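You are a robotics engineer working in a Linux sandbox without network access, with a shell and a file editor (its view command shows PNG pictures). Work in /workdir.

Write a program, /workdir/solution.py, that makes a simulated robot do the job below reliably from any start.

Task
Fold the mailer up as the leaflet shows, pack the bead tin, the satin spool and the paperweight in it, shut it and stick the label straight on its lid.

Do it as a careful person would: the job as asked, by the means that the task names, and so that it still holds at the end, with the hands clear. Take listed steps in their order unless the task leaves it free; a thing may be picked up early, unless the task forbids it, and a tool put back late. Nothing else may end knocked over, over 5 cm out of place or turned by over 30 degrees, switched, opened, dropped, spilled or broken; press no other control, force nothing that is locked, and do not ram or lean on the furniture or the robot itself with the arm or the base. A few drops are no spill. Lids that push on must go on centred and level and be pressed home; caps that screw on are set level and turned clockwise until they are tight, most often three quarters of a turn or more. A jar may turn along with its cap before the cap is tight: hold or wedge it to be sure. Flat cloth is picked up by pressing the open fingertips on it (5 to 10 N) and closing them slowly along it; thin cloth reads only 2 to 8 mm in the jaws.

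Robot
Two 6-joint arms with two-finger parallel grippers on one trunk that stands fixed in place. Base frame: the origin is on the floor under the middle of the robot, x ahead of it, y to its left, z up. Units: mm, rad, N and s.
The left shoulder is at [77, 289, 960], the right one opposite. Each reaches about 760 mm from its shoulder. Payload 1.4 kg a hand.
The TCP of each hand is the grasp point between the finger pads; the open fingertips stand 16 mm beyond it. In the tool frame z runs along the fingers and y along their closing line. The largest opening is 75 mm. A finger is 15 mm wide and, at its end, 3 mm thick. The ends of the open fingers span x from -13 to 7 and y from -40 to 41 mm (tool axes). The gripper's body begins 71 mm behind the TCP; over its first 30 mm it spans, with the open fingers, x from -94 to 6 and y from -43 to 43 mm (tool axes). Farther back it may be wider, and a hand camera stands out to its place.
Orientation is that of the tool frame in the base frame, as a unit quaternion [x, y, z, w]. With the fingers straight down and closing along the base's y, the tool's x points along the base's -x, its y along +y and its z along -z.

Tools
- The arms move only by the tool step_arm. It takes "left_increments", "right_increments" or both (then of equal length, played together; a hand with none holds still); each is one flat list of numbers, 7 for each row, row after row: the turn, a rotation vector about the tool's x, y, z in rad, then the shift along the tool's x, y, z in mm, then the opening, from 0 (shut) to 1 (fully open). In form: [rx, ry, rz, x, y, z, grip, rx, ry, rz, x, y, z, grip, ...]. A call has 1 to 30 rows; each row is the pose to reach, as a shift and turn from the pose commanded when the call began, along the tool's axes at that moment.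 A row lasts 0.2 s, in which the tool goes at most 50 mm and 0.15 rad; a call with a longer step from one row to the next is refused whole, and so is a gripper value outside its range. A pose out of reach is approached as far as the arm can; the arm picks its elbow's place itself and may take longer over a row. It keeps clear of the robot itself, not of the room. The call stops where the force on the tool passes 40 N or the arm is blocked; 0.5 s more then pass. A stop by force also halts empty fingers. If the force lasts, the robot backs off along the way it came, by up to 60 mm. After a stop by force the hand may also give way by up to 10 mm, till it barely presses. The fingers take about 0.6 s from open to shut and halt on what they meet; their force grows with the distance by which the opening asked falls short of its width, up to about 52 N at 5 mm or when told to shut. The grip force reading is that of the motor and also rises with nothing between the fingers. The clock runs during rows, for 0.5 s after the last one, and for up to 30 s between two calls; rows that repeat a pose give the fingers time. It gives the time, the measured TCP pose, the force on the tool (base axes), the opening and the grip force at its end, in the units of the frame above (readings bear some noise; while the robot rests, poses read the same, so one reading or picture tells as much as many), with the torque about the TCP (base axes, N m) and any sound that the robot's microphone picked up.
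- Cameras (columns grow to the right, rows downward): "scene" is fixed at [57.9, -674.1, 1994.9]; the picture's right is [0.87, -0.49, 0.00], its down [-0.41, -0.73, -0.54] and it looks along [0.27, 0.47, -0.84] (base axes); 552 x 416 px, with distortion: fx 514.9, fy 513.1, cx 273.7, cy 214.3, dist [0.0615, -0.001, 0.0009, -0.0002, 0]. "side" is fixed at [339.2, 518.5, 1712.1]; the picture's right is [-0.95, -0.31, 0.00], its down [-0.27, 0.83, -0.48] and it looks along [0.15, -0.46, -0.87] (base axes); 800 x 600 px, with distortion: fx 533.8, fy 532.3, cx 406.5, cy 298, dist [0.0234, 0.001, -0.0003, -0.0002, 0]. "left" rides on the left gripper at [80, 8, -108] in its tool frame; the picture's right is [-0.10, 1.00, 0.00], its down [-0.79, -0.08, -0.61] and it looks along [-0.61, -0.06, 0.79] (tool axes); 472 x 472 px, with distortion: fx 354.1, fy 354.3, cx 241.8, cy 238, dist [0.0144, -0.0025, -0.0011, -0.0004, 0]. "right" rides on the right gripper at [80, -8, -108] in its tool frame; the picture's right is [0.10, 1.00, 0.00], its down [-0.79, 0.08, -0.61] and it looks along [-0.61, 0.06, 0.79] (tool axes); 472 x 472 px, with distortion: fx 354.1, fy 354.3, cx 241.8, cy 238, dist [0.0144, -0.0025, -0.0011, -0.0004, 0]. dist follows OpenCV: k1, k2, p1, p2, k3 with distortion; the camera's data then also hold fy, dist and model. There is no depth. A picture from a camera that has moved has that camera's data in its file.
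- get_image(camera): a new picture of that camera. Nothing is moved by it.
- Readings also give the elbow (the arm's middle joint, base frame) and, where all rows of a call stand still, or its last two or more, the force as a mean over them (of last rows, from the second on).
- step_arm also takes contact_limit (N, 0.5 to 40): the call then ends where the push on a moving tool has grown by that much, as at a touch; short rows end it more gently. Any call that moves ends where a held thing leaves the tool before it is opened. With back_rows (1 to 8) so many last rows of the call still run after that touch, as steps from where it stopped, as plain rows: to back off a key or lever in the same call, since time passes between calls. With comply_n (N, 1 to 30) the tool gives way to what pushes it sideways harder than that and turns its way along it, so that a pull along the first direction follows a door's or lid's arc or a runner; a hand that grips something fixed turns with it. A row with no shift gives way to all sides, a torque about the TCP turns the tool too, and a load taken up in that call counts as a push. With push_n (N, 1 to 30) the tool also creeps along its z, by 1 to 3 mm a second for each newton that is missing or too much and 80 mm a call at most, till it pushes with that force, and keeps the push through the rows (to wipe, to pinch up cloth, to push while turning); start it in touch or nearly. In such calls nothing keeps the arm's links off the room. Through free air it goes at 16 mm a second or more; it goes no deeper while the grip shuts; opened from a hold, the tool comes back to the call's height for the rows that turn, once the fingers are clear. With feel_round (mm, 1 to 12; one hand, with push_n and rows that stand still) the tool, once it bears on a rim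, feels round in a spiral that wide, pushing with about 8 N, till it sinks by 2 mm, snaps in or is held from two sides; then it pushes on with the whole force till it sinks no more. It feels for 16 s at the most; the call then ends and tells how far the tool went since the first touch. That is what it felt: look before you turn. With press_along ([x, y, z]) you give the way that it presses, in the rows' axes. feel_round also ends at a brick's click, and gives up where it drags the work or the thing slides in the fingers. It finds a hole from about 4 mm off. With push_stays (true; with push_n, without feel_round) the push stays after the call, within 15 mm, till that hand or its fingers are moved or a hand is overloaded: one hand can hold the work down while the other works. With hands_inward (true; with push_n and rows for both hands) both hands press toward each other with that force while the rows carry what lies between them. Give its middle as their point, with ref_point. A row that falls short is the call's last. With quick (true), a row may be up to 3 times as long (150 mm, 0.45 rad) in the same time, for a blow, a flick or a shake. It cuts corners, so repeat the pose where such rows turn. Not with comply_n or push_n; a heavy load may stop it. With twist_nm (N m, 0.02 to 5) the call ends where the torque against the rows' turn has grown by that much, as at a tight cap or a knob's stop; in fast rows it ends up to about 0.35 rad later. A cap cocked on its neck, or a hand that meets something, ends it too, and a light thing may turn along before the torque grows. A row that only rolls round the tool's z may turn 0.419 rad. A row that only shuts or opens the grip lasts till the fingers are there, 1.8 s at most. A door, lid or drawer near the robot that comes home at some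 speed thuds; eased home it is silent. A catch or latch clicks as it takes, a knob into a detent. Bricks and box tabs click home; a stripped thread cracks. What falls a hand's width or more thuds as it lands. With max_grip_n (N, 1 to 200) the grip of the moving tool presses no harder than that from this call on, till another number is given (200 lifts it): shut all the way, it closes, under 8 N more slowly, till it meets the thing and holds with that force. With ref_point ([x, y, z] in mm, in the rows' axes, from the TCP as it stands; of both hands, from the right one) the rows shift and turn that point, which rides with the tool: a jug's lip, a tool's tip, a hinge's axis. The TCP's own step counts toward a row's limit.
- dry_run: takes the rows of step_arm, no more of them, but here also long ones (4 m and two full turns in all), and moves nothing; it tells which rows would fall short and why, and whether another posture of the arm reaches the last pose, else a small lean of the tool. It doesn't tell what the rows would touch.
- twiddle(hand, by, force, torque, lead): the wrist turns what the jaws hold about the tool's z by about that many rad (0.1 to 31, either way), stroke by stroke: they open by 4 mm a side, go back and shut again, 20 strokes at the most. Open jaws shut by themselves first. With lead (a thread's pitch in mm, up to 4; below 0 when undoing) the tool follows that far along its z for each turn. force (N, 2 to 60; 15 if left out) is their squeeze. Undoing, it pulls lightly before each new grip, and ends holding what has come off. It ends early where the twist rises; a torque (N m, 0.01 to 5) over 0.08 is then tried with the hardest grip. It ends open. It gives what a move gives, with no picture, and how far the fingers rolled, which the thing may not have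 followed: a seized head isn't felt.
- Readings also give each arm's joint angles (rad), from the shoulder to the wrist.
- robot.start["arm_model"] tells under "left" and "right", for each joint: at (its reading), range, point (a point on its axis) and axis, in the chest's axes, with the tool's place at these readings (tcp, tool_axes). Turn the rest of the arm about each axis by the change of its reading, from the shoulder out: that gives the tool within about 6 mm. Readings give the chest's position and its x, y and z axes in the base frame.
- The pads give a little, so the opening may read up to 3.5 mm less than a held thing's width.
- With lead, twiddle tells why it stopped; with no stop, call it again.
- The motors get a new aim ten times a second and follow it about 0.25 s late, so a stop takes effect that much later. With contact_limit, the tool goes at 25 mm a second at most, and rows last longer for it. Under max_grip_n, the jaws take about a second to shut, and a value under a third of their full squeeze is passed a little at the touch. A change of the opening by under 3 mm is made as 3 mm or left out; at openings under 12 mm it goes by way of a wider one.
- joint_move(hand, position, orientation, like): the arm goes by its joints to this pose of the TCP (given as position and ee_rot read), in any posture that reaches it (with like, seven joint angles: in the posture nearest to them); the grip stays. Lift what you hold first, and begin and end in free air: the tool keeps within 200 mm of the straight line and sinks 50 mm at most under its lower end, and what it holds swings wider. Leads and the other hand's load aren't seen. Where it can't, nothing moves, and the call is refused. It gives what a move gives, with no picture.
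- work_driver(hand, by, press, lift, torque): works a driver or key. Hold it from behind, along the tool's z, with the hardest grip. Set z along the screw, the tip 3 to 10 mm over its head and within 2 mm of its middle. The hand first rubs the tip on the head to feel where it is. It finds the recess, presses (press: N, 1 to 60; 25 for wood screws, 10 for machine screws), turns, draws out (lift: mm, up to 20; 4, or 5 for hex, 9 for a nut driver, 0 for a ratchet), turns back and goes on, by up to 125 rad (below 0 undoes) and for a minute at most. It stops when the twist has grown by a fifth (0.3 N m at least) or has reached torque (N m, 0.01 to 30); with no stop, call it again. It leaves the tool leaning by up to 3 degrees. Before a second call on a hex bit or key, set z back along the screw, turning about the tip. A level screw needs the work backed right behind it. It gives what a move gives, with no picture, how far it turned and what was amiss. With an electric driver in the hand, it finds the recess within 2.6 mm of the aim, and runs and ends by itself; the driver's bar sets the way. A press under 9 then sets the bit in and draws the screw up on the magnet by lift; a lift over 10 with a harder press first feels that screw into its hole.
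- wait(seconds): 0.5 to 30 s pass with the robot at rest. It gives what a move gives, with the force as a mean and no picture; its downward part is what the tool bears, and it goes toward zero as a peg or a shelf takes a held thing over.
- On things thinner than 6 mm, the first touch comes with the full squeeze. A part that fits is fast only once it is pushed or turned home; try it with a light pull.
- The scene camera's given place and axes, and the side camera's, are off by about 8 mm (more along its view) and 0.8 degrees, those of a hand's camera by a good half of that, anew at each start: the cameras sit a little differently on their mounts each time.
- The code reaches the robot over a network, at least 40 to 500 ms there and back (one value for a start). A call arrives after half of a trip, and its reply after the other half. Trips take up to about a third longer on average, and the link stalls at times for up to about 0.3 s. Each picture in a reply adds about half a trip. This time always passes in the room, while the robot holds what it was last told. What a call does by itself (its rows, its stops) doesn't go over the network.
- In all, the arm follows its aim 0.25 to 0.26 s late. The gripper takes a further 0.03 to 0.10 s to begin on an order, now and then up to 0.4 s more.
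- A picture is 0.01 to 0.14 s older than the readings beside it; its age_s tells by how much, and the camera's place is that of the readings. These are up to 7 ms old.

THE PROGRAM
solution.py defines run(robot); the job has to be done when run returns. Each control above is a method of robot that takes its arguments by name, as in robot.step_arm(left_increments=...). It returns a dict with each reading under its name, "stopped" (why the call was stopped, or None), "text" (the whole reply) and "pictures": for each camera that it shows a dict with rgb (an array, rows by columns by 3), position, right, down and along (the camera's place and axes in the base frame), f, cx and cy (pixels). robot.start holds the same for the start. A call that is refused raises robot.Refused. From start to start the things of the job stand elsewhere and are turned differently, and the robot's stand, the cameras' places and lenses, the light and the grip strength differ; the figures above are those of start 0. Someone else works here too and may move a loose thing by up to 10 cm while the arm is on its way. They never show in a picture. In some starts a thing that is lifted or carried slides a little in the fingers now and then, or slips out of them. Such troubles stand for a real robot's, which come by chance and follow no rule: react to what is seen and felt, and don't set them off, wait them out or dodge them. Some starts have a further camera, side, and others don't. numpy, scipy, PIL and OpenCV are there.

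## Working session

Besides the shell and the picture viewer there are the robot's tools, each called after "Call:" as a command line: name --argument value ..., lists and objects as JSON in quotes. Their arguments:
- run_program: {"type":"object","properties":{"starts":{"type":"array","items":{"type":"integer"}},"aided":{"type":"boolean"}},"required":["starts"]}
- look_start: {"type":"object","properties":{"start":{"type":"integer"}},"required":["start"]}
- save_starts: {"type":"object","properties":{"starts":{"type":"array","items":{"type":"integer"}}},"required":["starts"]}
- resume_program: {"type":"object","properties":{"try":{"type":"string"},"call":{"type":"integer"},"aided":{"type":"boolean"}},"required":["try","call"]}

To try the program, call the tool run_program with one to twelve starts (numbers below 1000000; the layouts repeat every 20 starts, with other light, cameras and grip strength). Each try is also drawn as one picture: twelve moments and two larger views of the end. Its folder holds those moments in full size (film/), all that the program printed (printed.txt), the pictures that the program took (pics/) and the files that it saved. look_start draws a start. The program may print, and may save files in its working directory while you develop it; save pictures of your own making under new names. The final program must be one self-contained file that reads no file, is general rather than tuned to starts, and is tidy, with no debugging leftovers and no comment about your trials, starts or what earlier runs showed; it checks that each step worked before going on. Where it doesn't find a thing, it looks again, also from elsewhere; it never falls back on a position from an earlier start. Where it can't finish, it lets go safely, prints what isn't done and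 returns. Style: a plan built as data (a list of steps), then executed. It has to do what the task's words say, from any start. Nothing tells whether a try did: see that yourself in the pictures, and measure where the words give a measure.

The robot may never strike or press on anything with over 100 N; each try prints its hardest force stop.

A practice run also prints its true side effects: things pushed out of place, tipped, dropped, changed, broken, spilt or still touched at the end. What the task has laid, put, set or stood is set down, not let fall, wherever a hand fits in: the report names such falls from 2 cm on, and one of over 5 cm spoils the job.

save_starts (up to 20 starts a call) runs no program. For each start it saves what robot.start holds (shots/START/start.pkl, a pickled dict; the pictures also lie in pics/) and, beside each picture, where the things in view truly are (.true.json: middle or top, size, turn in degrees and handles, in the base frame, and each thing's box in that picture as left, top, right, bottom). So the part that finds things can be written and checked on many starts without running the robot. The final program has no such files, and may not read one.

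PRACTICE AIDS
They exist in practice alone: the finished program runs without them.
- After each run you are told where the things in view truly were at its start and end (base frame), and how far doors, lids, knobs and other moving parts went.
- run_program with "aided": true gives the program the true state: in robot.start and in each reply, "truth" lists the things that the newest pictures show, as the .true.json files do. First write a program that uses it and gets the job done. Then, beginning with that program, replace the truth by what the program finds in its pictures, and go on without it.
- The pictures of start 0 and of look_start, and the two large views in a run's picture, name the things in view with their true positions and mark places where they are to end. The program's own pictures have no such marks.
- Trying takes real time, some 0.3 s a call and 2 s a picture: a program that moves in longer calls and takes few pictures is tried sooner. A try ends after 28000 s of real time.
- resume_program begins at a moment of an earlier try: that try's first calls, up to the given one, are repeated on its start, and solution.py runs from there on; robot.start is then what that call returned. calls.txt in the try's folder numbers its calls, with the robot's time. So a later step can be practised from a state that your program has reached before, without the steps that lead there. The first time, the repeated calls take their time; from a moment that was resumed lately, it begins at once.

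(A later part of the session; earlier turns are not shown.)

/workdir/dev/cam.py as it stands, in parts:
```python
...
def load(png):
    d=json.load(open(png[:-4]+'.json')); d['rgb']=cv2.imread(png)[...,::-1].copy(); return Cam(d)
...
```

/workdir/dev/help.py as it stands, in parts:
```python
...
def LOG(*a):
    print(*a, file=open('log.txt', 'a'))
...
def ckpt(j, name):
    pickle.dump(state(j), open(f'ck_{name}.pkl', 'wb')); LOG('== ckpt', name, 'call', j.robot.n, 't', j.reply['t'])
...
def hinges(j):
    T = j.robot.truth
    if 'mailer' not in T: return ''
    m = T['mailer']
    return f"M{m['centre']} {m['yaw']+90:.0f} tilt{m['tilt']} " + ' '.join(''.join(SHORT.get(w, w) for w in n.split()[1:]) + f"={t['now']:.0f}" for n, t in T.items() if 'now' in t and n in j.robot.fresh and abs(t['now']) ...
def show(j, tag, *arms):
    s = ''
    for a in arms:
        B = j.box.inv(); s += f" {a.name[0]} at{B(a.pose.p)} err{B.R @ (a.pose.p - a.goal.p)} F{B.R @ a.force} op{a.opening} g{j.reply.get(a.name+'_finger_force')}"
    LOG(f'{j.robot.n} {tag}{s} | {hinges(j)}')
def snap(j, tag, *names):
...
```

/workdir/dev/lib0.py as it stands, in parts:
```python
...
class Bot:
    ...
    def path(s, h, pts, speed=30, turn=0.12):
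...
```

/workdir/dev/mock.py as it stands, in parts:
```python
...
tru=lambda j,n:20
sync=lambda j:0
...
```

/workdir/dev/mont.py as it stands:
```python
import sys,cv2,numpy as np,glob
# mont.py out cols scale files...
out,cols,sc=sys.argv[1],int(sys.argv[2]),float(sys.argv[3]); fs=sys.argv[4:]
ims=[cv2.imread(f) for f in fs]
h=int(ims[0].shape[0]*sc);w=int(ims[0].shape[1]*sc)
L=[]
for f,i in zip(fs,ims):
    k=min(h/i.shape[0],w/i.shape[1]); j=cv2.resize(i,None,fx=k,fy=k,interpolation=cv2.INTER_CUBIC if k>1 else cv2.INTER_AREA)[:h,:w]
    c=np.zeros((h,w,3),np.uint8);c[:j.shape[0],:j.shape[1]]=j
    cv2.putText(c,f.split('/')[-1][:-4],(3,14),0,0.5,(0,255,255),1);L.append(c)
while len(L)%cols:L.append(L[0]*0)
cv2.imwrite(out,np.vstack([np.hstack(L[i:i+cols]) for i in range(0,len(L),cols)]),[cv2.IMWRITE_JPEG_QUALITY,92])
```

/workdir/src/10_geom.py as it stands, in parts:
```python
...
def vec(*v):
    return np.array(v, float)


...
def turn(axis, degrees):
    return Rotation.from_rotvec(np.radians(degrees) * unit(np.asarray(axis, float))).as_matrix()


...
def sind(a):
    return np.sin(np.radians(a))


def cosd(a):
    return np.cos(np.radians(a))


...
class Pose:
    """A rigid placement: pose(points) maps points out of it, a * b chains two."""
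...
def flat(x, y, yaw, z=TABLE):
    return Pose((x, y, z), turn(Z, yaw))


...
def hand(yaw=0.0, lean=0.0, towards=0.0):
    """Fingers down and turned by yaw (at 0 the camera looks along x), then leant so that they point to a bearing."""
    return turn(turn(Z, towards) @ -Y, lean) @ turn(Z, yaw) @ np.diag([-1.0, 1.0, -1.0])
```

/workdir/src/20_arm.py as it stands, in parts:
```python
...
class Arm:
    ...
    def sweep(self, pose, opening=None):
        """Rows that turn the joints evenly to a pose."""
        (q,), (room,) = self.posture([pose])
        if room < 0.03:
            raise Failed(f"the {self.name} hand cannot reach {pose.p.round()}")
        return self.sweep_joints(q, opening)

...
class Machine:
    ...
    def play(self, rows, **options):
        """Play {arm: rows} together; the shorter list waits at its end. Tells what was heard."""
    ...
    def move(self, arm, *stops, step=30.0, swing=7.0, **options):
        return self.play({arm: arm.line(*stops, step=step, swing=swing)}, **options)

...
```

```bash
cd /workdir && cat src/40_job.py dev/help.py build.sh last.sh dev/mock.py dev/off.py dev/e2.py
```

```text
# ---------------------------------------------------------------- the job

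class Job(Machine):
    """What is known of the things, and the steps that are done to them."""

    def __init__(self, robot):
        super().__init__(robot)
        self.box = None             # the mailer's pose
        self.fixed = {}             # the fixed cameras' true places

    def rest_pose(self, arm):
        return Pose((300, arm.side * 430, 960), hand(arm.side * 10))

    def park(self, *arms):
        self.play({arm: arm.sweep(self.rest_pose(arm), OPENING) for arm in arms})

    def find_blank(self):
        names = [name for name in self.robot.start["pictures"] if name not in ("left", "right")]
        self.park(*self.arms)
        cameras = [self.picture(name) for name in names]
        score, self.box = spot_blank(cameras)
        for name, camera in zip(names, cameras):
            self.fixed[name] = place_camera(camera, self.box, [np.zeros(6)], (14, 8, 5, 3), (0.015, 8))[1].pose

    def view_poses(self, arm, count):
        """Poses from which a hand sees the blank well, as unlike each other as its reach allows."""
        rng = np.random.default_rng(0)
        poses = []
        for _ in range(600):
            R = hand(rng.uniform(-110, 110)) @ turn(Y, rng.uniform(-5, 35)) @ turn(X, rng.uniform(-25, 25))
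            target = self.box((rng.uniform(-20, 90), rng.uniform(-60, 60), 0))
            pose = Pose(target - R @ (unit(vec(-0.4, 0, 0.92)) * rng.uniform(230, 300) + vec(80, 0, -124)), R)
            if pose.p[2] > 835 and pose.p[0] > 270 and self.box.inv()(pose.p)[0] < 150:
                poses.append(pose)
        q, room = arm.posture(poses)
        q = q[room > 0.12]
        scaled = q * vec(2, 2, 1.5, 2, 2, 1)
        chosen = [int(np.argmin(np.abs(q[:, 5]) + np.abs(q[:, 4] - 1.57)))]
        while len(chosen) < min(count, len(q)):
            chosen.append(int(np.linalg.norm(scaled[:, None] - scaled[chosen], axis=2).min(axis=1).argmax()))
        return q[sorted(chosen, key=lambda i: q[i, 5])]

    def calibrate(self, arm):
        views = []
        for q in self.view_poses(arm, 9):
            self.play({arm: arm.sweep_joints(q, OPENING)})
            self.settle()
            camera = self.picture(arm.name).at(arm.pose * arm.true_mount())
            seeds = [vec(a, b, 0, 0, 0, 0) for a in (0, -2, 2) for b in (0, -2, 2)]
            count, placed, edges = place_camera(camera, self.box, seeds, (30 if len(views) < 3 else 14, 14, 8, 5, 4))
            if count > 0.62:
                views.append((arm.q, arm.drift, placed, edges))
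                misfit = fit_arm(arm, views, self.box)
        ends = finger_ends([v[2] for v in views], arm.true_mount())
        misfit = fit_arm(arm, views, self.box, ends)
        LOG(arm.name, len(views), round(misfit, 2), (arm.errors - ARM_PRIOR[0]) / ARM_PRIOR[1])
        self.park(arm)


import pickle, os, base64, zlib, traceback
np.set_printoptions(precision=1, suppress=True, linewidth=200)
RESUME = None
def LOG(*a):
    print(*a, file=open('log.txt', 'a'))
class Proxy:
    def __init__(s, r, n=0):
        s.r, s.n, s.start, s.Refused = r, n, r.start, r.Refused; s.truth = {}; s.fresh = set(); s.note(r.start); s.npic = 0
    def note(s, r):
        if 'truth' in r:
            s.fresh = {t['name'] for t in r['truth']}
            for t in r['truth']: s.truth[t['name']] = t
    def __getattr__(s, k):
        def f(*a, **kw):
            r = getattr(s.r, k)(*a, **kw); s.n += 1; s.note(r)
            if k == 'get_image': s.lastpic = r
            if 'text' in r:
                odd = [l for l in r['text'].split('\n') if not l.startswith(('t:', 'left_', 'right_', 'chest', 'left joints', 'right joints', 'taken'))]
                if odd or r.get('stopped'): LOG('   call', s.n, odd, r.get('stopped'))
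            return r
        return f
def _plain(o):
    if isinstance(o, Pose): return ('__pose', o.p, o.R)
    if isinstance(o, Camera): return None
    if isinstance(o, dict): return {k: _plain(v) for k, v in o.items() if not isinstance(k, Arm)}
    if isinstance(o, list): return [_plain(v) for v in o]
    return o
def _rich(o):
    if isinstance(o, tuple) and len(o) == 3 and isinstance(o[0], str) and o[0] == '__pose': return Pose(o[1], o[2])
    if isinstance(o, dict): return {k: _rich(v) for k, v in o.items()}
    if isinstance(o, list): return [_rich(v) for v in o]
    return o
def state(j):
    return dict(n=j.robot.n, job=_plain({k: v for k, v in vars(j).items() if k not in ('robot', 'reply', 'left', 'right', 'arms')}), arms=[_plain(vars(a)) for a in j.arms])
def ckpt(j, name):
    pickle.dump(state(j), open(f'ck_{name}.pkl', 'wb')); LOG('== ckpt', name, 'call', j.robot.n, 't', j.reply['t'])
def load_state(j, S):
    j.arms = []
    for d in S['arms']:
        a = Arm.__new__(Arm); vars(a).update(_rich(d)); j.arms.append(a)
    j.left, j.right = j.arms; vars(j).update(_rich(S['job']))
def begin(robot):
    if RESUME is None:
        j = Job(Proxy(robot)); j.resumed = False; return j
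    S = pickle.loads(zlib.decompress(base64.b64decode(RESUME)))
    j = Job.__new__(Job); j.robot = Proxy(robot, S['n']); load_state(j, S); j.resumed = True
    j.reply = robot.start if 't' in robot.start else {'t': 0}
    return j
SHORT = {'left': 'L', 'right': 'R', 'front': 'f', 'back': 'b', 'wall': 'w', 'ear': 'e', 'outer': 'o', 'inner': 'i', 'top': 't', 'lid': 'lid', 'wing': 'wg'}
def hinges(j):
    T = j.robot.truth
    if 'mailer' not in T: return ''
    m = T['mailer']
    return f"M{m['centre']} {m['yaw']+90:.0f} tilt{m['tilt']} " + ' '.join(''.join(SHORT.get(w, w) for w in n.split()[1:]) + f"={t['now']:.0f}" for n, t in T.items() if 'now' in t and n in j.robot.fresh and abs(t['now']) > .5)
def show(j, tag, *arms):
    s = ''
    for a in arms:
        B = j.box.inv(); s += f" {a.name[0]} at{B(a.pose.p)} err{B.R @ (a.pose.p - a.goal.p)} F{B.R @ a.force} op{a.opening} g{j.reply.get(a.name+'_finger_force')}"
    LOG(f'{j.robot.n} {tag}{s} | {hinges(j)}')
def snap(j, tag, *names):
    out = []
    for n in names or ('side',):
        c = j.picture(n); im = c.rgb
        if n in j.fixed:
            u, v = c.at(j.fixed[n]).project(j.box((30, 0, 50))); r = c.focal[0] * 260 / np.linalg.norm(j.fixed[n].p - j.box.p); k = 236 / r
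            im = cv2.warpAffine(im, np.array([[k, 0, 236 - k * u], [0, k, 236 - k * v]]), (472, 472), flags=cv2.INTER_CUBIC)
        cv2.imwrite(f's{j.robot.n:03d}_{tag}_{n}.png', im[..., ::-1]); out.append(c)
    LOG(f'{j.robot.n} snap {tag} | {hinges(j)}')
    return out
def run(robot):
    j = begin(robot)
    try:
        experiment(j)
    except Exception:
        LOG(traceback.format_exc()[-900:]); print('EXC')
def tru(j, name):
    return j.robot.truth['mailer ' + name]['now']
def sync(j):
    """box pose from the truth (the model's frame is off the true one by a fixed pose)"""
    m = j.robot.truth['mailer']; T = flat(*m['centre'][:2], m['yaw'] + 90)
    if not hasattr(j, 'off'): j.off = j.box * T.inv()
    j.box = j.off * T
_read = Machine.read
def _logged_read(self, reply):
    _read(self, reply)
    with open('rec.txt', 'a') as f:
        for a in self.arms:
            print(a.side, *(a.aim + a.drift * STICTION + a.trim), *a.q, *a.force, *reply.get(a.name + '_wrist_torque', (0, 0, 0)), file=f)
Machine.read = _logged_read
#!/bin/bash
# build.sh exp.py [run checkpoint] : library + dev helpers + experiment
cd /workdir; cat src/[0-8]*.py dev/help.py "$1" > solution.py
if [ -n "$2" ]; then python3 - "$2" "$3" >> solution.py <<'P'
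import sys,pickle,base64,zlib,glob
f=glob.glob(f'runs/{sys.argv[1]}*/ck_{sys.argv[2]}.pkl');assert len(f)==1,f
b=open(f[0],'rb').read();print('\nRESUME =',repr(base64.b64encode(zlib.compress(b))))
print('resume',f[0].split('/')[1],'call',pickle.loads(b)['n'],file=sys.stderr)
P
fi
python3 -m py_compile solution.py
#!/bin/bash
# last.sh [cols scale] : log and montage of the last run
cd /workdir; d=$(ls -d runs/* | tail -1); date +%T; echo $d; cut -c1-${W:-330} $d/log.txt | tail -n ${N:-60}
rm -f v/m.jpg; ls $d/s*_*.png >/dev/null 2>&1 && python3 dev/mont.py v/m.jpg ${1:-4} ${2:-0.85} $(ls $d/s[0-9]*.png)
# dry check of solution.py against a kinematic stand-in: python3 dev/mock.py [start]
import sys,pickle,os,shutil
os.makedirs('/tmp/mock',exist_ok=True); os.chdir('/tmp/mock')
for f in os.listdir('.'): os.remove(f)
exec(compile(open('/workdir/solution.py').read(),'solution.py','exec'))
class Mock:
    class Refused(Exception): pass
    def __init__(s,n):
        s.start=pickle.load(open(f'/workdir/shots/{n%20}/start.pkl','rb')); s.t=0
        s.arms=[Arm(s.start,k) for k in ('left','right')]
        if RESUME:
            j=Job.__new__(Job); load_state(j,pickle.loads(zlib.decompress(base64.b64decode(RESUME)))); s.arms=j.arms
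        s.start.update(s.reply(),pictures=s.start['pictures'])
    def reply(s):
        r=dict(t=s.t,stopped=None,text='',pictures={})
        for a in s.arms:
            q=np.zeros(7); q[a.joints]=a.q; p,R,_,_=a.chain(a.q)
            r.update({a.name+'_position':p,a.name+'_ee_rot':Rotation.from_matrix(R).as_quat(),a.name+'_joint angles':q,a.name+'_opening':a.grip*75,a.name+'_contact_force':[0,0,0],a.name+'_finger_force':0})
        return r
    def step_arm(s,**k):
        for a in s.arms:
            rows=k.get(a.name+'_increments')
            if rows is None: continue
            base=a.sent; rows=np.reshape(rows,(-1,7))
            for r in rows:
                T=base*Pose(r[3:6],exp_rot(r[:3]))
                def f(q):
                    p,R,_,_=a.chain(q); return np.r_[(p-T.p)/200,log_rot(R@T.R.T)]
                q0=a.qc if hasattr(a,'qc') else a.q
                a.qc=least_squares(f,q0).x; a.drift=np.clip(a.drift+(a.qc-q0)/.004,-1,1)
            a.q=a.qc-a.drift*STICTION; a.sent=T; a.grip=rows[-1,6]
        s.t+=.2*max(len(v)/7 for n,v in k.items() if n.endswith("increments"))+.5
        return s.reply()
    def wait(s,seconds): s.t+=seconds; return s.reply()
    def get_image(s,camera): return dict(text='',pictures={camera:s.start['pictures'][camera]})
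Job.calibrate=lambda s,a:None
tru=lambda j,n:20
sync=lambda j:0
m=Mock(int(sys.argv[1]) if len(sys.argv)>1 else 14); run(m)
L=open('log.txt').read() if os.path.exists('log.txt') else ''
print('mock t',round(m.t), L[L.find('Traceback'):][-600:] if 'Traceback' in L or 'Error' in L or 'Failed' in L else 'ok')
# offline helpers
import glob,json,pickle,sys,os
src=''.join(open(f).read() for f in sorted(glob.glob('/workdir/src/[0-8]*.py')))+open('/workdir/dev/help.py').read()
exec(compile(src,'lib','exec'))
def LOG(*a): print(*a)
def pic(path):
    d=json.load(open(path.replace('.png','.json'))); d['rgb']=cv2.imread(path)[...,::-1]; return Camera(d)
def load_ck(run,name):
    j=Job.__new__(Job); load_state(j,pickle.load(open(glob.glob(f'/workdir/runs/{run}*/ck_{name}.pkl')[0],'rb'))); return j
def nominal_q(a,cam,q0):
    T=cam.pose*a.mount.inv()
    def f(q):
        p,R,_,_=a.chain(q); return np.r_[(p-T.p)/200,log_rot(R@T.R.T)]
    return least_squares(f,q0).x
def experiment(j):
    B=j.box; L,R=j.arms
    y=45
    def G(xi,zi,op,tilt):
        Rr=turn(Y,tilt); return B*Pose(vec(xi,y,zi)+Rr@vec(-op/2,0,0),Rr@hand(-90))
    j.play({L:L.sweep(G(-45,80,75,-2),75)}); j.move(L,G(-45,15,75,-2)); j.move(L,G(-45,6,75,-2),step=3)
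    j.move(L,G(-45,-20,75,-2),step=4); show(j,'down',L)
    j.move(L,55,G(-45-3,-20,69,-2),max_grip_n=9); show(j,f'op',L)
    for t,op in ((10,69),(20,68),(30,68),(40,67)):
        j.move(L,G(-48,-20-t/4,op,t),swing=2); show(j,f't{t}',L); LOG(np.degrees(log_rot(L.pose.R@L.goal.R.T)))
    snap(j,'b','left')
    j.move(L,75,G(-48,0,67,40),max_grip_n=200);j.move(L,G(-48,60,75,40),G(-48,70,75,0)); snap(j,'c','left'); ckpt(j,'a')
    th=tru(j,'front wall')
    def F(ang,s,n=0):
        # fingers along a panel at angle ang, tips s from the hinge, n towards the inside
        Rr=turn(Y,ang-90); return B*Pose(vec(-54,y,1.1)+Rr@vec(n,0,s),Rr@hand(-90))
    lean=72; rel=lean-th; d=16; w=d*np.tan(np.radians(rel))+3
    def K(th,lean,w,d):
        # outer pad on the edge, d from its tip
        Rr=turn(Y,lean-90); return B*Pose(vec(-54-63.4*cosd(th),y,1.1+63.4*sind(th))+Rr@vec(w/2-1.5,0,-d),Rr@hand(-90))
    j.move(L,w+6,K(th,lean,w,-15)); j.move(L,K(th,lean,w,d),step=5); show(j,'fork',L); snap(j,'d','left')
    for f in (.25,.5,.75,1):
        r=rel*(1-f); ww=d*np.tan(np.radians(r))+3
        j.move(L,ww if f<1 else 0,K(lean-r,lean,ww,d),step=2); show(j,f'f{f}',L)
    snap(j,'e','left')
    for ang in (90,112):
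        j.move(L,F(ang,63.4-d),swing=4); show(j,f'a{ang}',L)
    j.move(L,30,F(112,63.4-d)); j.move(L,F(112,80)); snap(j,'f','left','side'); ckpt(j,'b')
```

View /workdir/start0/pics/000_side.png

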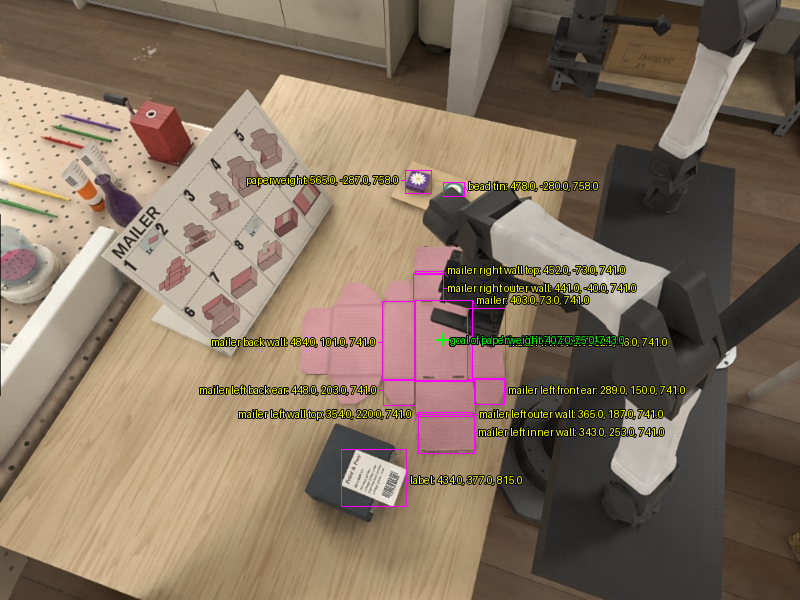

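```bash
cd /workdir && ls v pics | head -80; python3 -c "
import json
d=json.load(open('shots/14/pics/000_side.true.json')) if __import__('os').path.exists('shots/14/pics/000_side.true.json') else None
import glob
f=sorted(glob.glob('shots/14/pics/*.true.json'))
print(f)
d=json.load(open(f[-1]))
for t in (d if isinstance(d,list) else d.get('things',d)): print(t)
" | cut -c1-420; cat runs/017_start14/log.txt | cut -c1-300
```

```text
pics:

v:
cal14.pkl
cal_005_start1.pkl
cal_005_start14.pkl
m.jpg
o1
o1.png
o2
o2.png
o3.png
o4.png
o5.png
o6.png
o7.png
o8.png
o9.png
ova0.jpg
ova12.jpg
ovb0.jpg
ovb12.jpg
['shots/14/pics/000_left.true.json', 'shots/14/pics/000_right.true.json', 'shots/14/pics/000_scene.true.json', 'shots/14/pics/000_side.true.json']
{'name': 'mailer', 'centre': [356.0, 108.0, 741.0], 'size': [176.0, 108.0, 3.0], 'yaw': -88.0, 'tilt': 0, 'foot_top_z': [740.0, 743.0], 'box': [376, 276, 494, 345]}
{'name': 'bead tin', 'centre': [399.0, -214.0, 758.0], 'size': [48.0, 48.0, 18.0], 'yaw': -74.0, 'tilt': 0, 'foot_top_z': [749.0, 767.0], 'box': [227, 346, 260, 377]}
{'name': 'mailer inside', 'top': [360.0, 108.0, 743.0], 'size': [132.0, 81.0], 'yaw': -88.0}
{'name': 'satin spool', 'centre': [312.0, -230.0, 758.0], 'size': [50.0, 50.0, 18.0], 'yaw': -74.0, 'tilt': 0, 'foot_top_z': [749.0, 767.0], 'box': [213, 308, 246, 338]}
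{'name': 'paperweight', 'centre': [482.0, -185.0, 758.0], 'size': [48.0, 48.0, 18.0], 'yaw': -68.0, 'tilt': 0, 'foot_top_z': [749.0, 767.0], 'box': [247, 380, 291, 423]}
{'name': 'label', 'centre': [371.0, 424.0, 815.0], 'size': [60.0, 90.0, 0.0], 'yaw': -107.0, 'tilt': 0, 'foot_top_z': [814.0, 816.0], 'box': [595, 232, 640, 269]}
{'name': 'mailer left outer wall', 'centre': [352.0, 228.0, 741.0], 'moves': 'turns', 'axis': [1.0, 0.04, 0.0], 'pivot': [353.0, 196.0, 741.0], 'now': -0.0, 'shut_open': [90.0, 0.0], 'box': [471, 268, 530, 321]}
{'name': 'mailer left wall top', 'centre': [350.0, 263.0, 741.0], 'moves': 'turns', 'axis': [1.0, 0.04, 0.0], 'pivot': [351.0, 259.0, 741.0], 'now': 0.0, 'shut_open': [90.0, 0.0], 'box': [504, 269, 531, 311]}
{'name': 'mailer left front ear', 'centre': [268.0, 213.0, 741.0], 'handles': [[271.0, 232.0, 741.0]], 'moves': 'turns', 'axis': [1.0, 0.04, 0.0], 'pivot': [267.0, 190.0, 741.0], 'now': -0.0, 'shut_open': [90.0, 0.0], 'box': [457, 252, 493, 275]}
{'name': 'mailer left back ear', 'centre': [436.0, 220.0, 741.0], 'handles': [[432.0, 238.0, 741.0]], 'moves': 'turns', 'axis': [1.0, 0.04, 0.0], 'pivot': [439.0, 196.0, 741.0], 'now': 0.0, 'shut_open': [90.0, 0.0], 'box': [493, 315, 531, 348]}
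{'name': 'mailer front wall', 'centre': [271.0, 105.0, 741.0], 'moves': 'turns', 'axis': [-0.04, 1.0, 0.0], 'pivot': [302.0, 106.0, 741.0], 'now': 0.0, 'shut_open': [90.0, 0.0], 'box': [368, 254, 469, 297]}
{'name': 'mailer left inner wall', 'centre': [349.0, 297.0, 741.0], 'handles': [[348.0, 320.0, 741.0]], 'moves': 'turns', 'axis': [1.0, 0.04, 0.0], 'pivot': [350.0, 266.0, 741.0], 'now': 0.0, 'shut_open': [90.0, 0.0], 'box': [508, 262, 563, 310]}
{'name': 'mailer back wall', 'centre': [442.0, 111.0, 741.0], 'moves': 'turns', 'axis': [0.04, -1.0, 0.0], 'pivot': [410.0, 110.0, 741.0], 'now': -0.0, 'shut_open': [90.0, 0.0], 'box': [395, 320, 508, 375]}
{'name': 'mailer left lid wing', 'centre': [522.0, 215.0, 741.0], 'handles': [[532.0, 238.0, 741.0]], 'moves': 'turns', 'axis': [1.0, 0.04, 0.0], 'pivot': [521.0, 191.0, 741.0], 'now': 0.0, 'shut_open': [90.0, 0.0], 'box': [504, 350, 556, 399]}
{'name': 'mailer lid', 'centre': [526.0, 115.0, 741.0], 'moves': 'turns', 'axis': [0.04, -1.0, 0.0], 'pivot': [473.0, 113.0, 741.0], 'now': -0.0, 'shut_open': [90.0, 0.0], 'box': [411, 350, 531, 430]}
{'name': 'mailer right outer wall', 'centre': [361.0, -12.0, 741.0], 'moves': 'turns', 'axis': [-1.0, -0.04, 0.0], 'pivot': [360.0, 20.0, 741.0], 'now': -0.0, 'shut_open': [90.0, 0.0], 'box': [339, 297, 394, 355]}
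71 down l at[-81.3  46.4   1.8] err[ 1.1  1.4 23.1] F[-4.4  1.2 25.6] op74.8 g0.0 | M[356.0, 108.0, 741.0] 2 tilt0 
72 op l at[-81.3  46.5   1.7] err[ 1.2  1.5 22.9] F[-3.5  1.1 24.3] op69.7 g11.2 | M[355.0, 108.0, 741.0] 2 tilt0 
73 t10 l at[-81.   45.7   9. ] err[ 0.9  0.7 25.5] F[-5.  -0.4 19.1] op69.0 g8.1 | M[355.0, 108.0, 741.0] 2 tilt0 fw=13
[ 2.  -0.5 -0.3]
74 t20 l at[-77.7  44.8  13.3] err[ 2.3 -0.2 26.7] F[-0.3 -1.7 15.7] op57.0 g0.0 | M[355.0, 108.0, 742.0] 2 tilt0 fw=5
[1.1 0.1 0.3]
75 t30 l at[-75.   44.5  17.3] err[ 2.5 -0.5 27.8] F[ 2.3 -1.1 12.4] op53.6 g0.1 | M[355.0, 108.0, 742.0] 2 tilt0 fw=5
[1.1 0.2 0.4]
76 t40 l at[-72.5  44.5  21.7] err[ 1.2 -0.5 30.1] F[ 0.1  0.1 11.5] op53.6 g0.0 | M[355.0, 108.0, 742.0] 2 tilt0 fw=5
[1.5 0.7 0.4]
77 snap b | M[355.0, 108.0, 742.0] 2 tilt0 fw=5
Traceback (most recent call last):
  File "solution.py", line 601, in run
    experiment(j)
    ~~~~~~~~~~^^^
  File "solution.py", line 629, in experiment
    j.move(L,75,G(-48,0,67,40),max_grip_n=200);j.move(L,G(-48,60,75,40),G(-48,70,75,0)); snap(j,'c','left'); ckpt(j,'a')
                                               ~~~~~~^^^^^^^^^^^^^^^^^^^^^^^^^^^^^^^^^^
  File "solution.py", line 335, in move
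    return self.play({arm: arm.line(*stops, step=step, swing=swing)}, **options)
                           ~~~~~~~~^^^^^^^^^^^^^^^^^^^^^^^^^^^^^^^^
  File "solution.py", line 269, in line
    raise Failed(f"the {self.name} hand cannot reach {poses[room.argmin()].p.round()}")
<run_path>.Failed: the left hand cannot reach [268. 152. 824.]
```

```bash
cd /workdir && cat > dev/prim.py <<'E'
def frame(j,x,y,bearing): return j.box*flat(x,y,bearing,0)
def HP(F,u,z,tilt,cam,n=0.0):
    """fingertip pose: point (u,z) of flap frame F lies n inward of the hand's middle"""
    Rr=turn(Y,-tilt); return F*Pose(vec(u,0,z)+Rr@vec(n,0,0),Rr@hand(cam))
def stroke(j,A,F,cam,Lp,th,top=32,a=6,press=20,sq=1.5,swing=4,tag=''):
    t0=-2 if th<5 else 0
    def width(th,t): return (Lp*cosd(th)+a)*cosd(t)+(Lp*sind(th)-1.1)*sind(t)+1.1*abs(sind(th-t))
    w=width(th,t0); op=min(75,w+7)
    j.move(A,op,HP(F,-a,Lp*sind(th)+12,t0,cam,op/2)); j.move(A,HP(F,-a,8,t0,cam,op/2),step=10); j.move(A,HP(F,-a,-press,t0,cam,op/2),step=4)
    show(j,tag+'down',A)
    stops=[w-sq-1,HP(F,-a,-press,t0,cam,w/2)]*4
    for t in np.arange(t0+4,top+.1,4):
        stops+=[w-sq-1-(t-t0)*.04,HP(F,-a,-press-(t-t0)/4,t,cam,w/2)]
    j.move(A,*stops); show(j,tag+'up',A)
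    j.move(A,75,HP(F,-a,4,top,cam,75/2)); j.move(A,HP(F,-a+4,25,top/2,cam,75/2),HP(F,-a+4,70,0,cam,75/2)); show(j,tag+'off',A)
def PP(F,th,s,cam,n=0.0):
    """fingers along a panel at angle th, tips s from the hinge"""
    return HP(F,s*cosd(th),1.1+s*sind(th),th-90,cam,n)
E
cat > dev/e4.py <<'E'
def experiment(j):
    L,R=j.arms; F=frame(j,-54,30,180); cam=90; Lp=63.4
    j.play({L:L.sweep(HP(F,-6,80,0,cam,37),75)})
    stroke(j,L,F,cam,Lp,0,tag='1'); sync(j); F=frame(j,-54,30,180); ckpt(j,'s1')
    stroke(j,L,F,cam,Lp,tru(j,'front wall'),tag='2'); sync(j); F=frame(j,-54,30,180); ckpt(j,'s2')
    th=tru(j,'front wall'); g=min(th+32,70)
    j.move(L,75,PP(F,g,80,cam)); j.move(L,PP(F,g,38,cam),step=10); show(j,'fork',L); snap(j,'a','left')
    j.move(L,0,PP(F,g,38,cam)); show(j,'grip',L)
    for ang in (90,112):
        j.move(L,PP(F,ang,35,cam),swing=4); show(j,f'a{ang}',L)
    j.move(L,60,PP(F,112,38,cam)); show(j,'open',L); j.move(L,PP(F,90,38,cam)); show(j,'rest',L); snap(j,'b','left','side'); ckpt(j,'s3')
    j.move(L,0,PP(F,90,38,cam)); show(j,'grip',L)
    for h in (20,60,120):
        j.move(L,PP(F,90,38+h,cam),step=10); show(j,f'h{h}',L)
    snap(j,'c','scene','side')
    j.move(L,PP(F,90,36,cam),step=10); show(j,'back',L); j.move(L,60,PP(F,90,38,cam)); show(j,'rest',L)
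E
cat dev/prim.py dev/e4.py > /tmp/e.py; ./build.sh /tmp/e.py 011 cal && python3 dev/mock.py 14
```

```text
mock t 42 okresume 011_start14 call 67
```

Call:
resume_program --try "011_start14" --call 67 --aided true

```text
start 14: the program ran to its end; ended at 138 s after 14 calls; force stops 0; side effects: none; picture: runs/018_start14/film.png
truly, at the start (base frame, mm): mailer middle [356.0, 108.0, 741.0], turned -88.0 degrees; bead tin middle [399.0, -214.0, 758.0], turned -74.0 degrees; mailer inside top [360.0, 108.0, 743.0], turned -88.0 degrees; satin spool middle [312.0, -230.0, 758.0], turned -74.0 degrees; paperweight middle [482.0, -185.0, 758.0], turned -68.0 degrees; label middle [371.0, 424.0, 815.0], turned -107.0 degrees; mailer left outer wall middle [352.0, 228.0, 741.0], turned to -0.0 degrees (shut 90.0, open 0.0); mailer left wall top middle [350.0, 263.0, 741.0], turned to 0.0 degrees (shut 90.0, open 0.0); mailer left front ear middle [268.0, 213.0, 741.0], turned to -0.0 degrees (shut 90.0, open 0.0); mailer left back ear middle [436.0, 220.0, 741.0], turned to 0.0 degrees (shut 90.0, open 0.0); mailer front wall middle [271.0, 105.0, 741.0], turned to 0.0 degrees (shut 90.0, open 0.0); mailer left inner wall middle [349.0, 297.0, 741.0], turned to 0.0 degrees (shut 90.0, open 0.0); mailer back wall middle [442.0, 111.0, 741.0], turned to -0.0 degrees (shut 90.0, open 0.0); mailer left lid wing middle [522.0, 215.0, 741.0], turned to 0.0 degrees (shut 90.0, open 0.0); mailer lid middle [526.0, 115.0, 741.0], turned to -0.0 degrees (shut 90.0, open 0.0); mailer right outer wall middle [361.0, -12.0, 741.0], turned to -0.0 degrees (shut 90.0, open 0.0)
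truly, at the end (base frame, mm): mailer middle [353.0, 108.0, 742.0], turned -88.0 degrees; bead tin middle [399.0, -214.0, 758.0], turned -74.0 degrees; mailer inside top [357.0, 108.0, 743.0], turned -88.0 degrees; satin spool middle [312.0, -230.0, 758.0], turned -74.0 degrees; paperweight middle [482.0, -185.0, 758.0], turned -68.0 degrees; label middle [371.0, 424.0, 815.0], turned -107.0 degrees; mailer front wall middle [268.0, 104.0, 745.0], turned to 6.5 degrees (shut 90.0, open 0.0); mailer left front ear middle [264.0, 213.0, 745.0], turned to 0.0 degrees (shut 90.0, open 0.0); mailer left outer wall middle [348.0, 228.0, 742.0], turned to 0.1 degrees (shut 90.0, open 0.0); mailer left wall top middle [346.0, 263.0, 742.0], turned to 0.0 degrees (shut 90.0, open 0.0); mailer right outer wall middle [357.0, -12.0, 742.0], turned to 0.4 degrees (shut 90.0, open 0.0); mailer left inner wall middle [345.0, 297.0, 742.0], turned to 0.0 degrees (shut 90.0, open 0.0); mailer back wall middle [438.0, 111.0, 742.0], turned to -0.0 degrees (shut 90.0, open 0.0); mailer left back ear middle [432.0, 220.0, 742.0], turned to 0.0 degrees (shut 90.0, open 0.0); mailer right wall top middle [359.0, -47.0, 742.0], turned to -0.0 degrees (shut 90.0, open 0.0); mailer right back ear middle [441.0, 3.0, 742.0], turned to -0.0 degrees (shut 90.0, open 0.0)
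truly, parts that move: mailer left outer wall turns from 90 (shut) to 0 (open) degrees: -0 at the start, -0 to 0.1 on the way, 0.1 at the end; mailer left wall top turns from 90 (shut) to 0 (open) degrees: 0 at the start, 0 to 0 on the way, 0 at the end; mailer left front ear turns from 90 (shut) to 0 (open) degrees: -0 at the start, -0 to -0 on the way, 0 at the end; mailer left back ear turns from 90 (shut) to 0 (open) degrees: 0 at the start, 0 to 0 on the way, 0 at the end; mailer front wall turns from 90 (shut) to 0 (open) degrees: 0 at the start, 0 to 6.5 on the way, 6.5 at the end; mailer left inner wall turns from 90 (shut) to 0 (open) degrees: 0 at the start, 0 to 0 on the way, 0 at the end; mailer back wall turns from 90 (shut) to 0 (open) degrees: -0 at the start, -0 to -0 on the way, -0 at the end; mailer left lid wing turns from 90 (shut) to 0 (open) degrees: 0 at the start, 0 to 0 on the way, 0 at the end
EXC
```

```bash
cd /workdir && ./last.sh 3 0.8
```

```text
23:44:50
runs/018_start14
71 1down l at[-85.2  30.6   1.6] err[ 0.3  0.6 22.9] F[-4.7  1.7 24.3] op74.8 g0.0 | M[356.0, 108.0, 741.0] 2 tilt0 
72 1up l at[-78.8  29.6  20.2] err[-0.7 -0.4 30.9] F[-2.3 -0.  15.9] op66.2 g0.2 | M[354.0, 108.0, 741.0] 2 tilt0 
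74 1off l at[-88.4  29.4  69.1] err[ 1.1 -0.6 -0.9] F[ 0.6 -1.7 -2.9] op75.0 g0.0 | M[355.0, 108.0, 742.0] 2 tilt0 
== ckpt s1 call 74 t 126.7
77 2down l at[-85.3  30.6   1.6] err[ 0.2  0.6 22.9] F[-2.9  2.7 24.1] op74.8 g0.0 | M[355.0, 108.0, 741.0] 2 tilt0 
78 2up l at[-78.7  29.2  20.4] err[-0.7 -0.8 31. ] F[ 0.5 -0.2 13.7] op66.2 g0.0 | M[353.0, 108.0, 741.0] 2 tilt0 fw=6
80 2off l at[-89.1  30.1  69. ] err[ 0.4  0.1 -1. ] F[ 0.7  0.2 -0.2] op75.0 g0.1 | M[353.0, 108.0, 742.0] 2 tilt0 fw=6
== ckpt s2 call 80 t 136.4
   call 81 ["left hand out of reach, approached as far as the arm can: row 5 (row 5: the arm would meet the robot's body; short by 7.0 mm and 0.105 rad)"] None
Traceback (most recent call last):
  File "solution.py", line 601, in run
    experiment(j)
    ~~~~~~~~~~^^^
  File "solution.py", line 642, in experiment
    j.move(L,75,PP(F,g,80,cam)); j.move(L,PP(F,g,38,cam),step=10); show(j,'fork',L); snap(j,'a','left')
    ~~~~~~^^^^^^^^^^^^^^^^^^^^^
  File "solution.py", line 335, in move
    return self.play({arm: arm.line(*stops, step=step, swing=swing)}, **options)
           ~~~~~~~~~^^^^^^^^^^^^^^^^^^^^^^^^^^^^^^^^^^^^^^^^^^^^^^^^^^^^^^^^^^^^
  File "solution.py", line 331, in play
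    raise Failed(f"the arm stopped short: {self.reply['stopped'] or 'out of reach'}")
<run_path>.Failed: the arm stopped short: out of reach
```

```bash
cd /workdir && cat dev/e1.py; for r in 012 014 015 016; do echo == $r; grep -v "^\[" runs/${r}_start14/log.txt | cut -c1-170 | head -16; done; cat runs/018_start14/calls.txt | tail -16 | cut -c1-200
```

```text
def run(robot):
    b=Bot(robot); rng=np.random.default_rng(1)
    K={h:Kin(robot.start,h) for h in('left','right')}
    Q={h:K[h].at.copy() for h in K}
    m=robot.start['truth'][0]; c=np.array(m['centre'],float)
    def goto(h,p,R,g=0,q=None):
        k=K[h]
        if q is None: q,n=k.ik(np.array(p,float),R,Q[h]); assert n<1e-3 and k.margin(q).min()>0.05,(p,q)
        pts=[]
        for t in np.linspace(0,1,8)[1:]: pts.append((*k.fk(Q[h]+(q-Q[h])*t),g))
        Q[h]=q; b.move(h,*pts,speed=40,turn=.14)
    park={'left':(300,450,980),'right':(300,-450,980)}
    for h,o in(('left','right'),('right','left')):
        goto(o,park[o],DOWN); n=0
        while n<22:
            R=rz(rng.uniform(-100,100))@ry(rng.uniform(-10,35))@rx(rng.uniform(-20,20))@DOWN
            look=R@np.array([-.35,0,.94]); tgt=c+[rng.uniform(-40,120),rng.uniform(-100,100),0]
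            p=tgt-look*rng.uniform(230,330)-R@[80,0,-108]
            q,e=K[h].ik(p,R)
            if e>1e-3 or K[h].margin(q).min()<.12 or p[2]<840 or p[0]<280 or p[0]>560 or abs(p[1]-c[1])>220: continue
            if min(K[h].fk(Q[h]+(q-Q[h])*t)[0][2] for t in np.linspace(0,1,8))<835: continue
            goto(h,p,R,0 if n else 1,q); b.show(h); b.pic(h); n+=1
    goto('right',[400,-90,900],rz(90)@ry(-50)@rx(0)@DOWN,1)
    for R,g in ((DOWN,0),(rz(-90)@DOWN,1),(rz(-90)@DOWN,0),(rz(-45)@DOWN,0),(rz(90)@DOWN,0),(rz(90)@DOWN,1)):
        goto('left',[400,110,790],R,g);b.move('left',(None,),(None,),(None,)); b.show('left'); b.pic('right')
    b.dump()
== 012
71 down l at[-127.4   57.     1.2] err[0.6 2.  3.2] F[-2.3 -1.6  6.9] op0.0 | M[357.0, 109.0, 741.0] 2 tilt0 
72 snap a | M[357.0, 109.0, 741.0] 2 tilt0 
73 x-120 l at[-127.7   56.     1.2] err[-7.7  1.   3.2] F[-5.1 -0.8  8.3] op0.0 | M[357.0, 109.0, 741.0] 2 tilt0 
74 x-116 l at[-127.6   55.7    1.1] err[-11.6   0.7   3.1] F[-6.1 -0.8 10.6] op0.0 | M[357.0, 109.0, 741.0] 2 tilt0 
75 x-112 l at[-127.2   55.4    0.8] err[-15.2   0.4   2.8] F[-6.7 -1.8 10.3] op0.0 | M[357.0, 109.0, 741.0] 2 tilt0 
76 x-112 z2 l at[-119.2   54.8    1.9] err[-7.2 -0.2 -0.1] F[ 2.  -3.4 -3.1] op0.0 | M[357.0, 109.0, 741.0] 2 tilt0 
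77 snap b | M[357.0, 109.0, 741.0] 2 tilt0 
78 x-112 z5 l at[-115.3   53.1    4.5] err[-3.3 -1.9 -0.5] F[-0.4  0.8 -3.1] op0.0 | M[357.0, 109.0, 741.0] 2 tilt0 
79 snap b | M[357.0, 109.0, 741.0] 2 tilt0 
80 x-112 z10 l at[-114.6   52.6    8.9] err[-2.6 -2.4 -1.1] F[-0.6 -0.9 -1.2] op0.0 | M[357.0, 109.0, 741.0] 2 tilt0 
81 snap b | M[357.0, 109.0, 741.0] 2 tilt0 
82 x-106 z10 l at[-107.5   53.9    9.9] err[-1.5 -1.1 -0.1] F[-0.8 -2.   0.2] op0.0 | M[357.0, 109.0, 741.0] 2 tilt0 
83 snap b | M[357.0, 109.0, 741.0] 2 tilt0 
84 x-96 z10 l at[-97.9  55.1   9.3] err[-1.9  0.1 -0.7] F[-0.8  0.8  0.8] op0.0 | M[357.0, 109.0, 741.0] 2 tilt0 
85 snap b | M[357.0, 109.0, 741.0] 2 tilt0 
86 x-85 z15 l at[-85.6  54.1  14.6] err[-0.6 -0.9 -0.5] F[-0.4 -1.5  2.1] op0.0 | M[357.0, 109.0, 741.0] 2 tilt0 
== 014
71 near l at[-82.3  56.1   3.9] err[ 0.2  1.1 -0.8] F[ 0.5 -1.   0.5] op75.0 g0.0 | M[356.0, 108.0, 741.0] 2 tilt0 
72 down l at[-81.5  56.3   2.1] err[1.  1.3 9.4] F[-2.7  0.3 11.9] op74.8 g0.2 | M[356.0, 108.0, 741.0] 2 tilt0 
73 snap a | M[356.0, 108.0, 741.0] 2 tilt0 
74 op71 l at[-81.   56.3   2. ] err[1.5 1.3 9.2] F[-0.7  0.  11.2] op71.3 g1.9 | M[356.0, 108.0, 741.0] 2 tilt0 
75 op68 l at[-81.1  56.3   2. ] err[1.4 1.3 9.2] F[-0.3 -0.9 11.4] op69.2 g5.1 | M[356.0, 108.0, 742.0] 2 tilt0 
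76 snap a | M[356.0, 108.0, 742.0] 2 tilt0 
77 t1 l at[-81.6  55.4   3.8] err[0.9 0.4 9.3] F[-4.1  0.1  7.4] op69.0 g4.7 | M[356.0, 108.0, 741.0] 2 tilt0 fw=3
78 snap b | M[356.0, 108.0, 741.0] 2 tilt0 fw=3
79 t4 l at[-81.8  55.5   5.5] err[0.6 0.5 9.1] F[-3.3 -0.3  7.7] op69.0 g3.9 | M[356.0, 108.0, 741.0] 2 tilt0 fw=6
80 snap b | M[356.0, 108.0, 741.0] 2 tilt0 fw=6
81 t8 l at[-81.5  54.8   8. ] err[-0.8 -0.1  9.4] F[-3.1  0.1  7.8] op64.6 g0.0 | M[357.0, 108.0, 741.0] 2 tilt0 fw=1
82 snap b | M[357.0, 108.0, 741.0] 2 tilt0 fw=1
83 t14 l at[-80.9  55.   11.8] err[-0.9 -0.   9.9] F[-1.7  0.7  7.2] op64.6 g0.0 | M[357.0, 108.0, 742.0] 2 tilt0 fw=1
84 snap b | M[357.0, 108.0, 742.0] 2 tilt0 fw=1
85 t20 l at[-79.4  55.1  14.9] err[-1.7  0.1 10.3] F[-1.4  0.2  6.5] op61.4 g0.0 | M[357.0, 108.0, 742.0] 2 tilt0 fw=1
86 snap b | M[357.0, 108.0, 742.0] 2 tilt0 fw=1
== 015
71 down l at[-80.8  46.3   1.8] err[ 1.7  1.3 19.1] F[-4.7  0.7 22.2] op74.8 g0.0 | M[356.0, 108.0, 741.0] 2 tilt0 
72 op69 l at[-81.   46.1   1.8] err[ 1.5  1.1 19. ] F[-1.8  0.8 20.3] op69.7 g5.8 | M[355.0, 108.0, 741.0] 2 tilt0 
73 op66 l at[-81.5  46.2   1.7] err[ 1.   1.2 18.9] F[-1.6 -2.  19.9] op68.3 g13.3 | M[355.0, 108.0, 741.0] 2 tilt0 
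74 t6 l at[-81.9  45.1   6.4] err[ 0.4  0.1 19. ] F[-1.7 -4.8 14.7] op68.1 g11.7 | M[355.0, 108.0, 741.0] 2 tilt0 fw=8
75 snap b | M[355.0, 108.0, 741.0] 2 tilt0 fw=8
76 t14 l at[-80.9  45.   11.4] err[ 0.6  0.  19.4] F[-5.4  1.3 13.2] op67.4 g8.2 | M[355.0, 108.0, 741.0] 2 tilt0 fw=18
77 snap b | M[355.0, 108.0, 741.0] 2 tilt0 fw=18
78 t22 l at[-79.4  45.3  15.9] err[ 0.7  0.3 19.6] F[-2.7 -0.4 11.3] op66.7 g5.4 | M[355.0, 108.0, 741.0] 2 tilt0 fw=26
79 snap b | M[355.0, 108.0, 741.0] 2 tilt0 fw=26
80 t32 l at[-76.9  45.5  21.7] err[ 0.6  0.5 20.2] F[-0.  -0.5 10.3] op65.3 g0.1 | M[355.0, 108.0, 742.0] 2 tilt0 fw=9
81 snap b | M[355.0, 108.0, 742.0] 2 tilt0 fw=9
83 snap c | M[355.0, 108.0, 741.0] 2 tilt0 fw=9
86 snap c | M[355.0, 108.0, 741.0] 2 tilt0 fw=9
88 snap c | M[355.0, 108.0, 742.0] 2 tilt0 fw=9
== ckpt a call 88 t 138.1
== 016
89 snap s | M[355.0, 108.0, 742.0] 2 tilt0 fw=9
92 pinch l at[-80.   45.6   2.7] err[ 2.2  0.6 16.7] F[-4.4  0.8 17.7] op70.6 g10.6 | M[355.0, 108.0, 741.0] 2 tilt0 fw=9
93 t21 tilt11 l at[-80.1  44.5   9.5] err[ 1.4 -0.5 17. ] F[-3.4 -1.1 14.8] op66.2 g4.7 | M[357.0, 108.0, 741.0] 2 tilt0 fw=22
94 t33 tilt22 l at[-78.2  44.9  16.2] err[ 1.2 -0.1 17.5] F[-2.5 -0.6 10.6] op66.0 g2.7 | M[357.0, 108.0, 741.0] 2 tilt0 fw=31
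95 t45 tilt33 l at[-76.5  44.7  21.6] err[-0.5 -0.3 17.4] F[0.  0.3 8.1] op63.0 g0.1 | M[358.0, 108.0, 742.0] 2 tilt0 fw=11
96 snap b | M[358.0, 108.0, 742.0] 2 tilt0 fw=11
98 snap c | M[358.0, 108.0, 742.0] 2 tilt0 fw=11
== ckpt c0 call 98 t 150.3
101 pinch l at[-79.8  45.    2.7] err[ 1.9  0.  16.7] F[-5.8 -0.5 17.3] op68.1 g0.0 | M[357.0, 108.0, 741.0] 2 tilt0 fw=11
102 t23 tilt11 l at[-79.   44.4   9.3] err[ 2.1 -0.6 16.9] F[-3.3  0.1 12.5] op66.5 g7.3 | M[357.0, 108.0, 741.0] 2 tilt0 fw=23 Low=1
103 t35 tilt22 l at[-77.1  45.1  16. ] err[ 1.8  0.1 17.4] F[-1.5  0.9 10.9] op65.5 g2.4 | M[357.0, 108.0, 741.0] 2 tilt0 fw=36 Low=1
104 t47 tilt33 l at[-75.   44.7  22.1] err[ 0.5 -0.3 18.1] F[-1.4  0.2  8.7] op64.9 g0.1 | M[357.0, 108.0, 741.0] 2 tilt0 fw=15 Low=1
105 snap b | M[357.0, 108.0, 741.0] 2 tilt0 fw=15 Low=1
107 snap c | M[357.0, 108.0, 742.0] 2 tilt0 fw=15 Low=1
== ckpt c1 call 107 t 162.4
110 op50 l at[-75.1  45.6   4.7] err[ 0.9  0.6 14.7] F[-4.9 -1.4 14.7] op52.4 g11.3 | M[368.0, 108.0, 742.0] 2 tilt0 fw=17 Low=1
66 106.0 s get_image
67 112.1 s step_arm
68 116.7 s step_arm
69 117.9 s step_arm
70 118.7 s step_arm
71 120.9 s step_arm
72 123.9 s step_arm
73 124.9 s step_arm
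74 126.7 s step_arm
75 127.7 s step_arm
76 128.5 s step_arm
77 130.7 s step_arm
78 133.7 s step_arm
79 134.7 s step_arm
80 136.4 s step_arm
81 138.1 s step_arm
```

```bash
cd /workdir && cat > dev/prim.py <<'E'
def frame(j,x,y,bearing): return j.box*flat(x,y,bearing,0)
def HP(F,u,z,tilt,cam,n=0.0):
    """fingertip pose: point (u,z) of flap frame F lies n inward of the hand's middle"""
    Rr=turn(Y,-tilt); return F*Pose(vec(u,0,z)+Rr@vec(n,0,0),Rr@hand(cam))
def stroke(j,A,F,cam,Lp,th,top=32,a=7.5,press=24,S=5,tag='',every=None):
    t0=-2 if th<5 else 0
    def width(th,t): return (Lp*cosd(th)+a)*cosd(t)+(Lp*sind(th)-1.1)*sind(t)+1.1*abs(sind(th-t))
    w=width(th,t0); op=min(75,w+7)
    j.move(A,op,HP(F,-a,Lp*sind(th)+12,t0,cam,op/2)); j.move(A,HP(F,-a,8,t0,cam,op/2),step=10); j.move(A,HP(F,-a,-press,t0,cam,op/2),step=4)
    j.move(A,w-15,*[HP(F,-a,-press,t0,cam,w/2-1)]*3,max_grip_n=S); show(j,tag+'pinch',A)
    ts=np.arange(t0+4,top+.1,4)
    for part in np.array_split(ts,every or 1):
        j.move(A,*[HP(F,-a,-press-(t-t0)/3,t,cam,w/2-1) for t in part]); show(j,tag+f'up{part[-1]}',A)
    j.move(A,75,HP(F,-a,4,top,cam,75/2),max_grip_n=200); j.move(A,HP(F,-a+4,25,top/2,cam,75/2),HP(F,-a+4,70,0,cam,75/2)); LOG(tag,'off',hinges(j))
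def PP(F,th,s,cam,n=0.0):
    """fingers along a panel at angle th, tips s from the hinge"""
    return HP(F,s*cosd(th),1.1+s*sind(th),th-90,cam,n)
E
cat > dev/e4.py <<'E'
def experiment(j):
    L,R=j.arms; F=frame(j,-54,30,180); cam=90; Lp=63.4
    j.play({L:L.sweep(HP(F,-6,80,0,cam,37),75)})
    for i in range(3):
        stroke(j,L,F,cam,Lp,tru(j,'front wall'),tag=f'{i}',every=3,S=4); sync(j); F=frame(j,-54,30,180); ckpt(j,f's{i}')
E
cat dev/prim.py dev/e4.py > /tmp/e.py; ./build.sh /tmp/e.py 011 cal && python3 dev/mock.py 14
```

```text
mock t 38 okresume 011_start14 call 67
```

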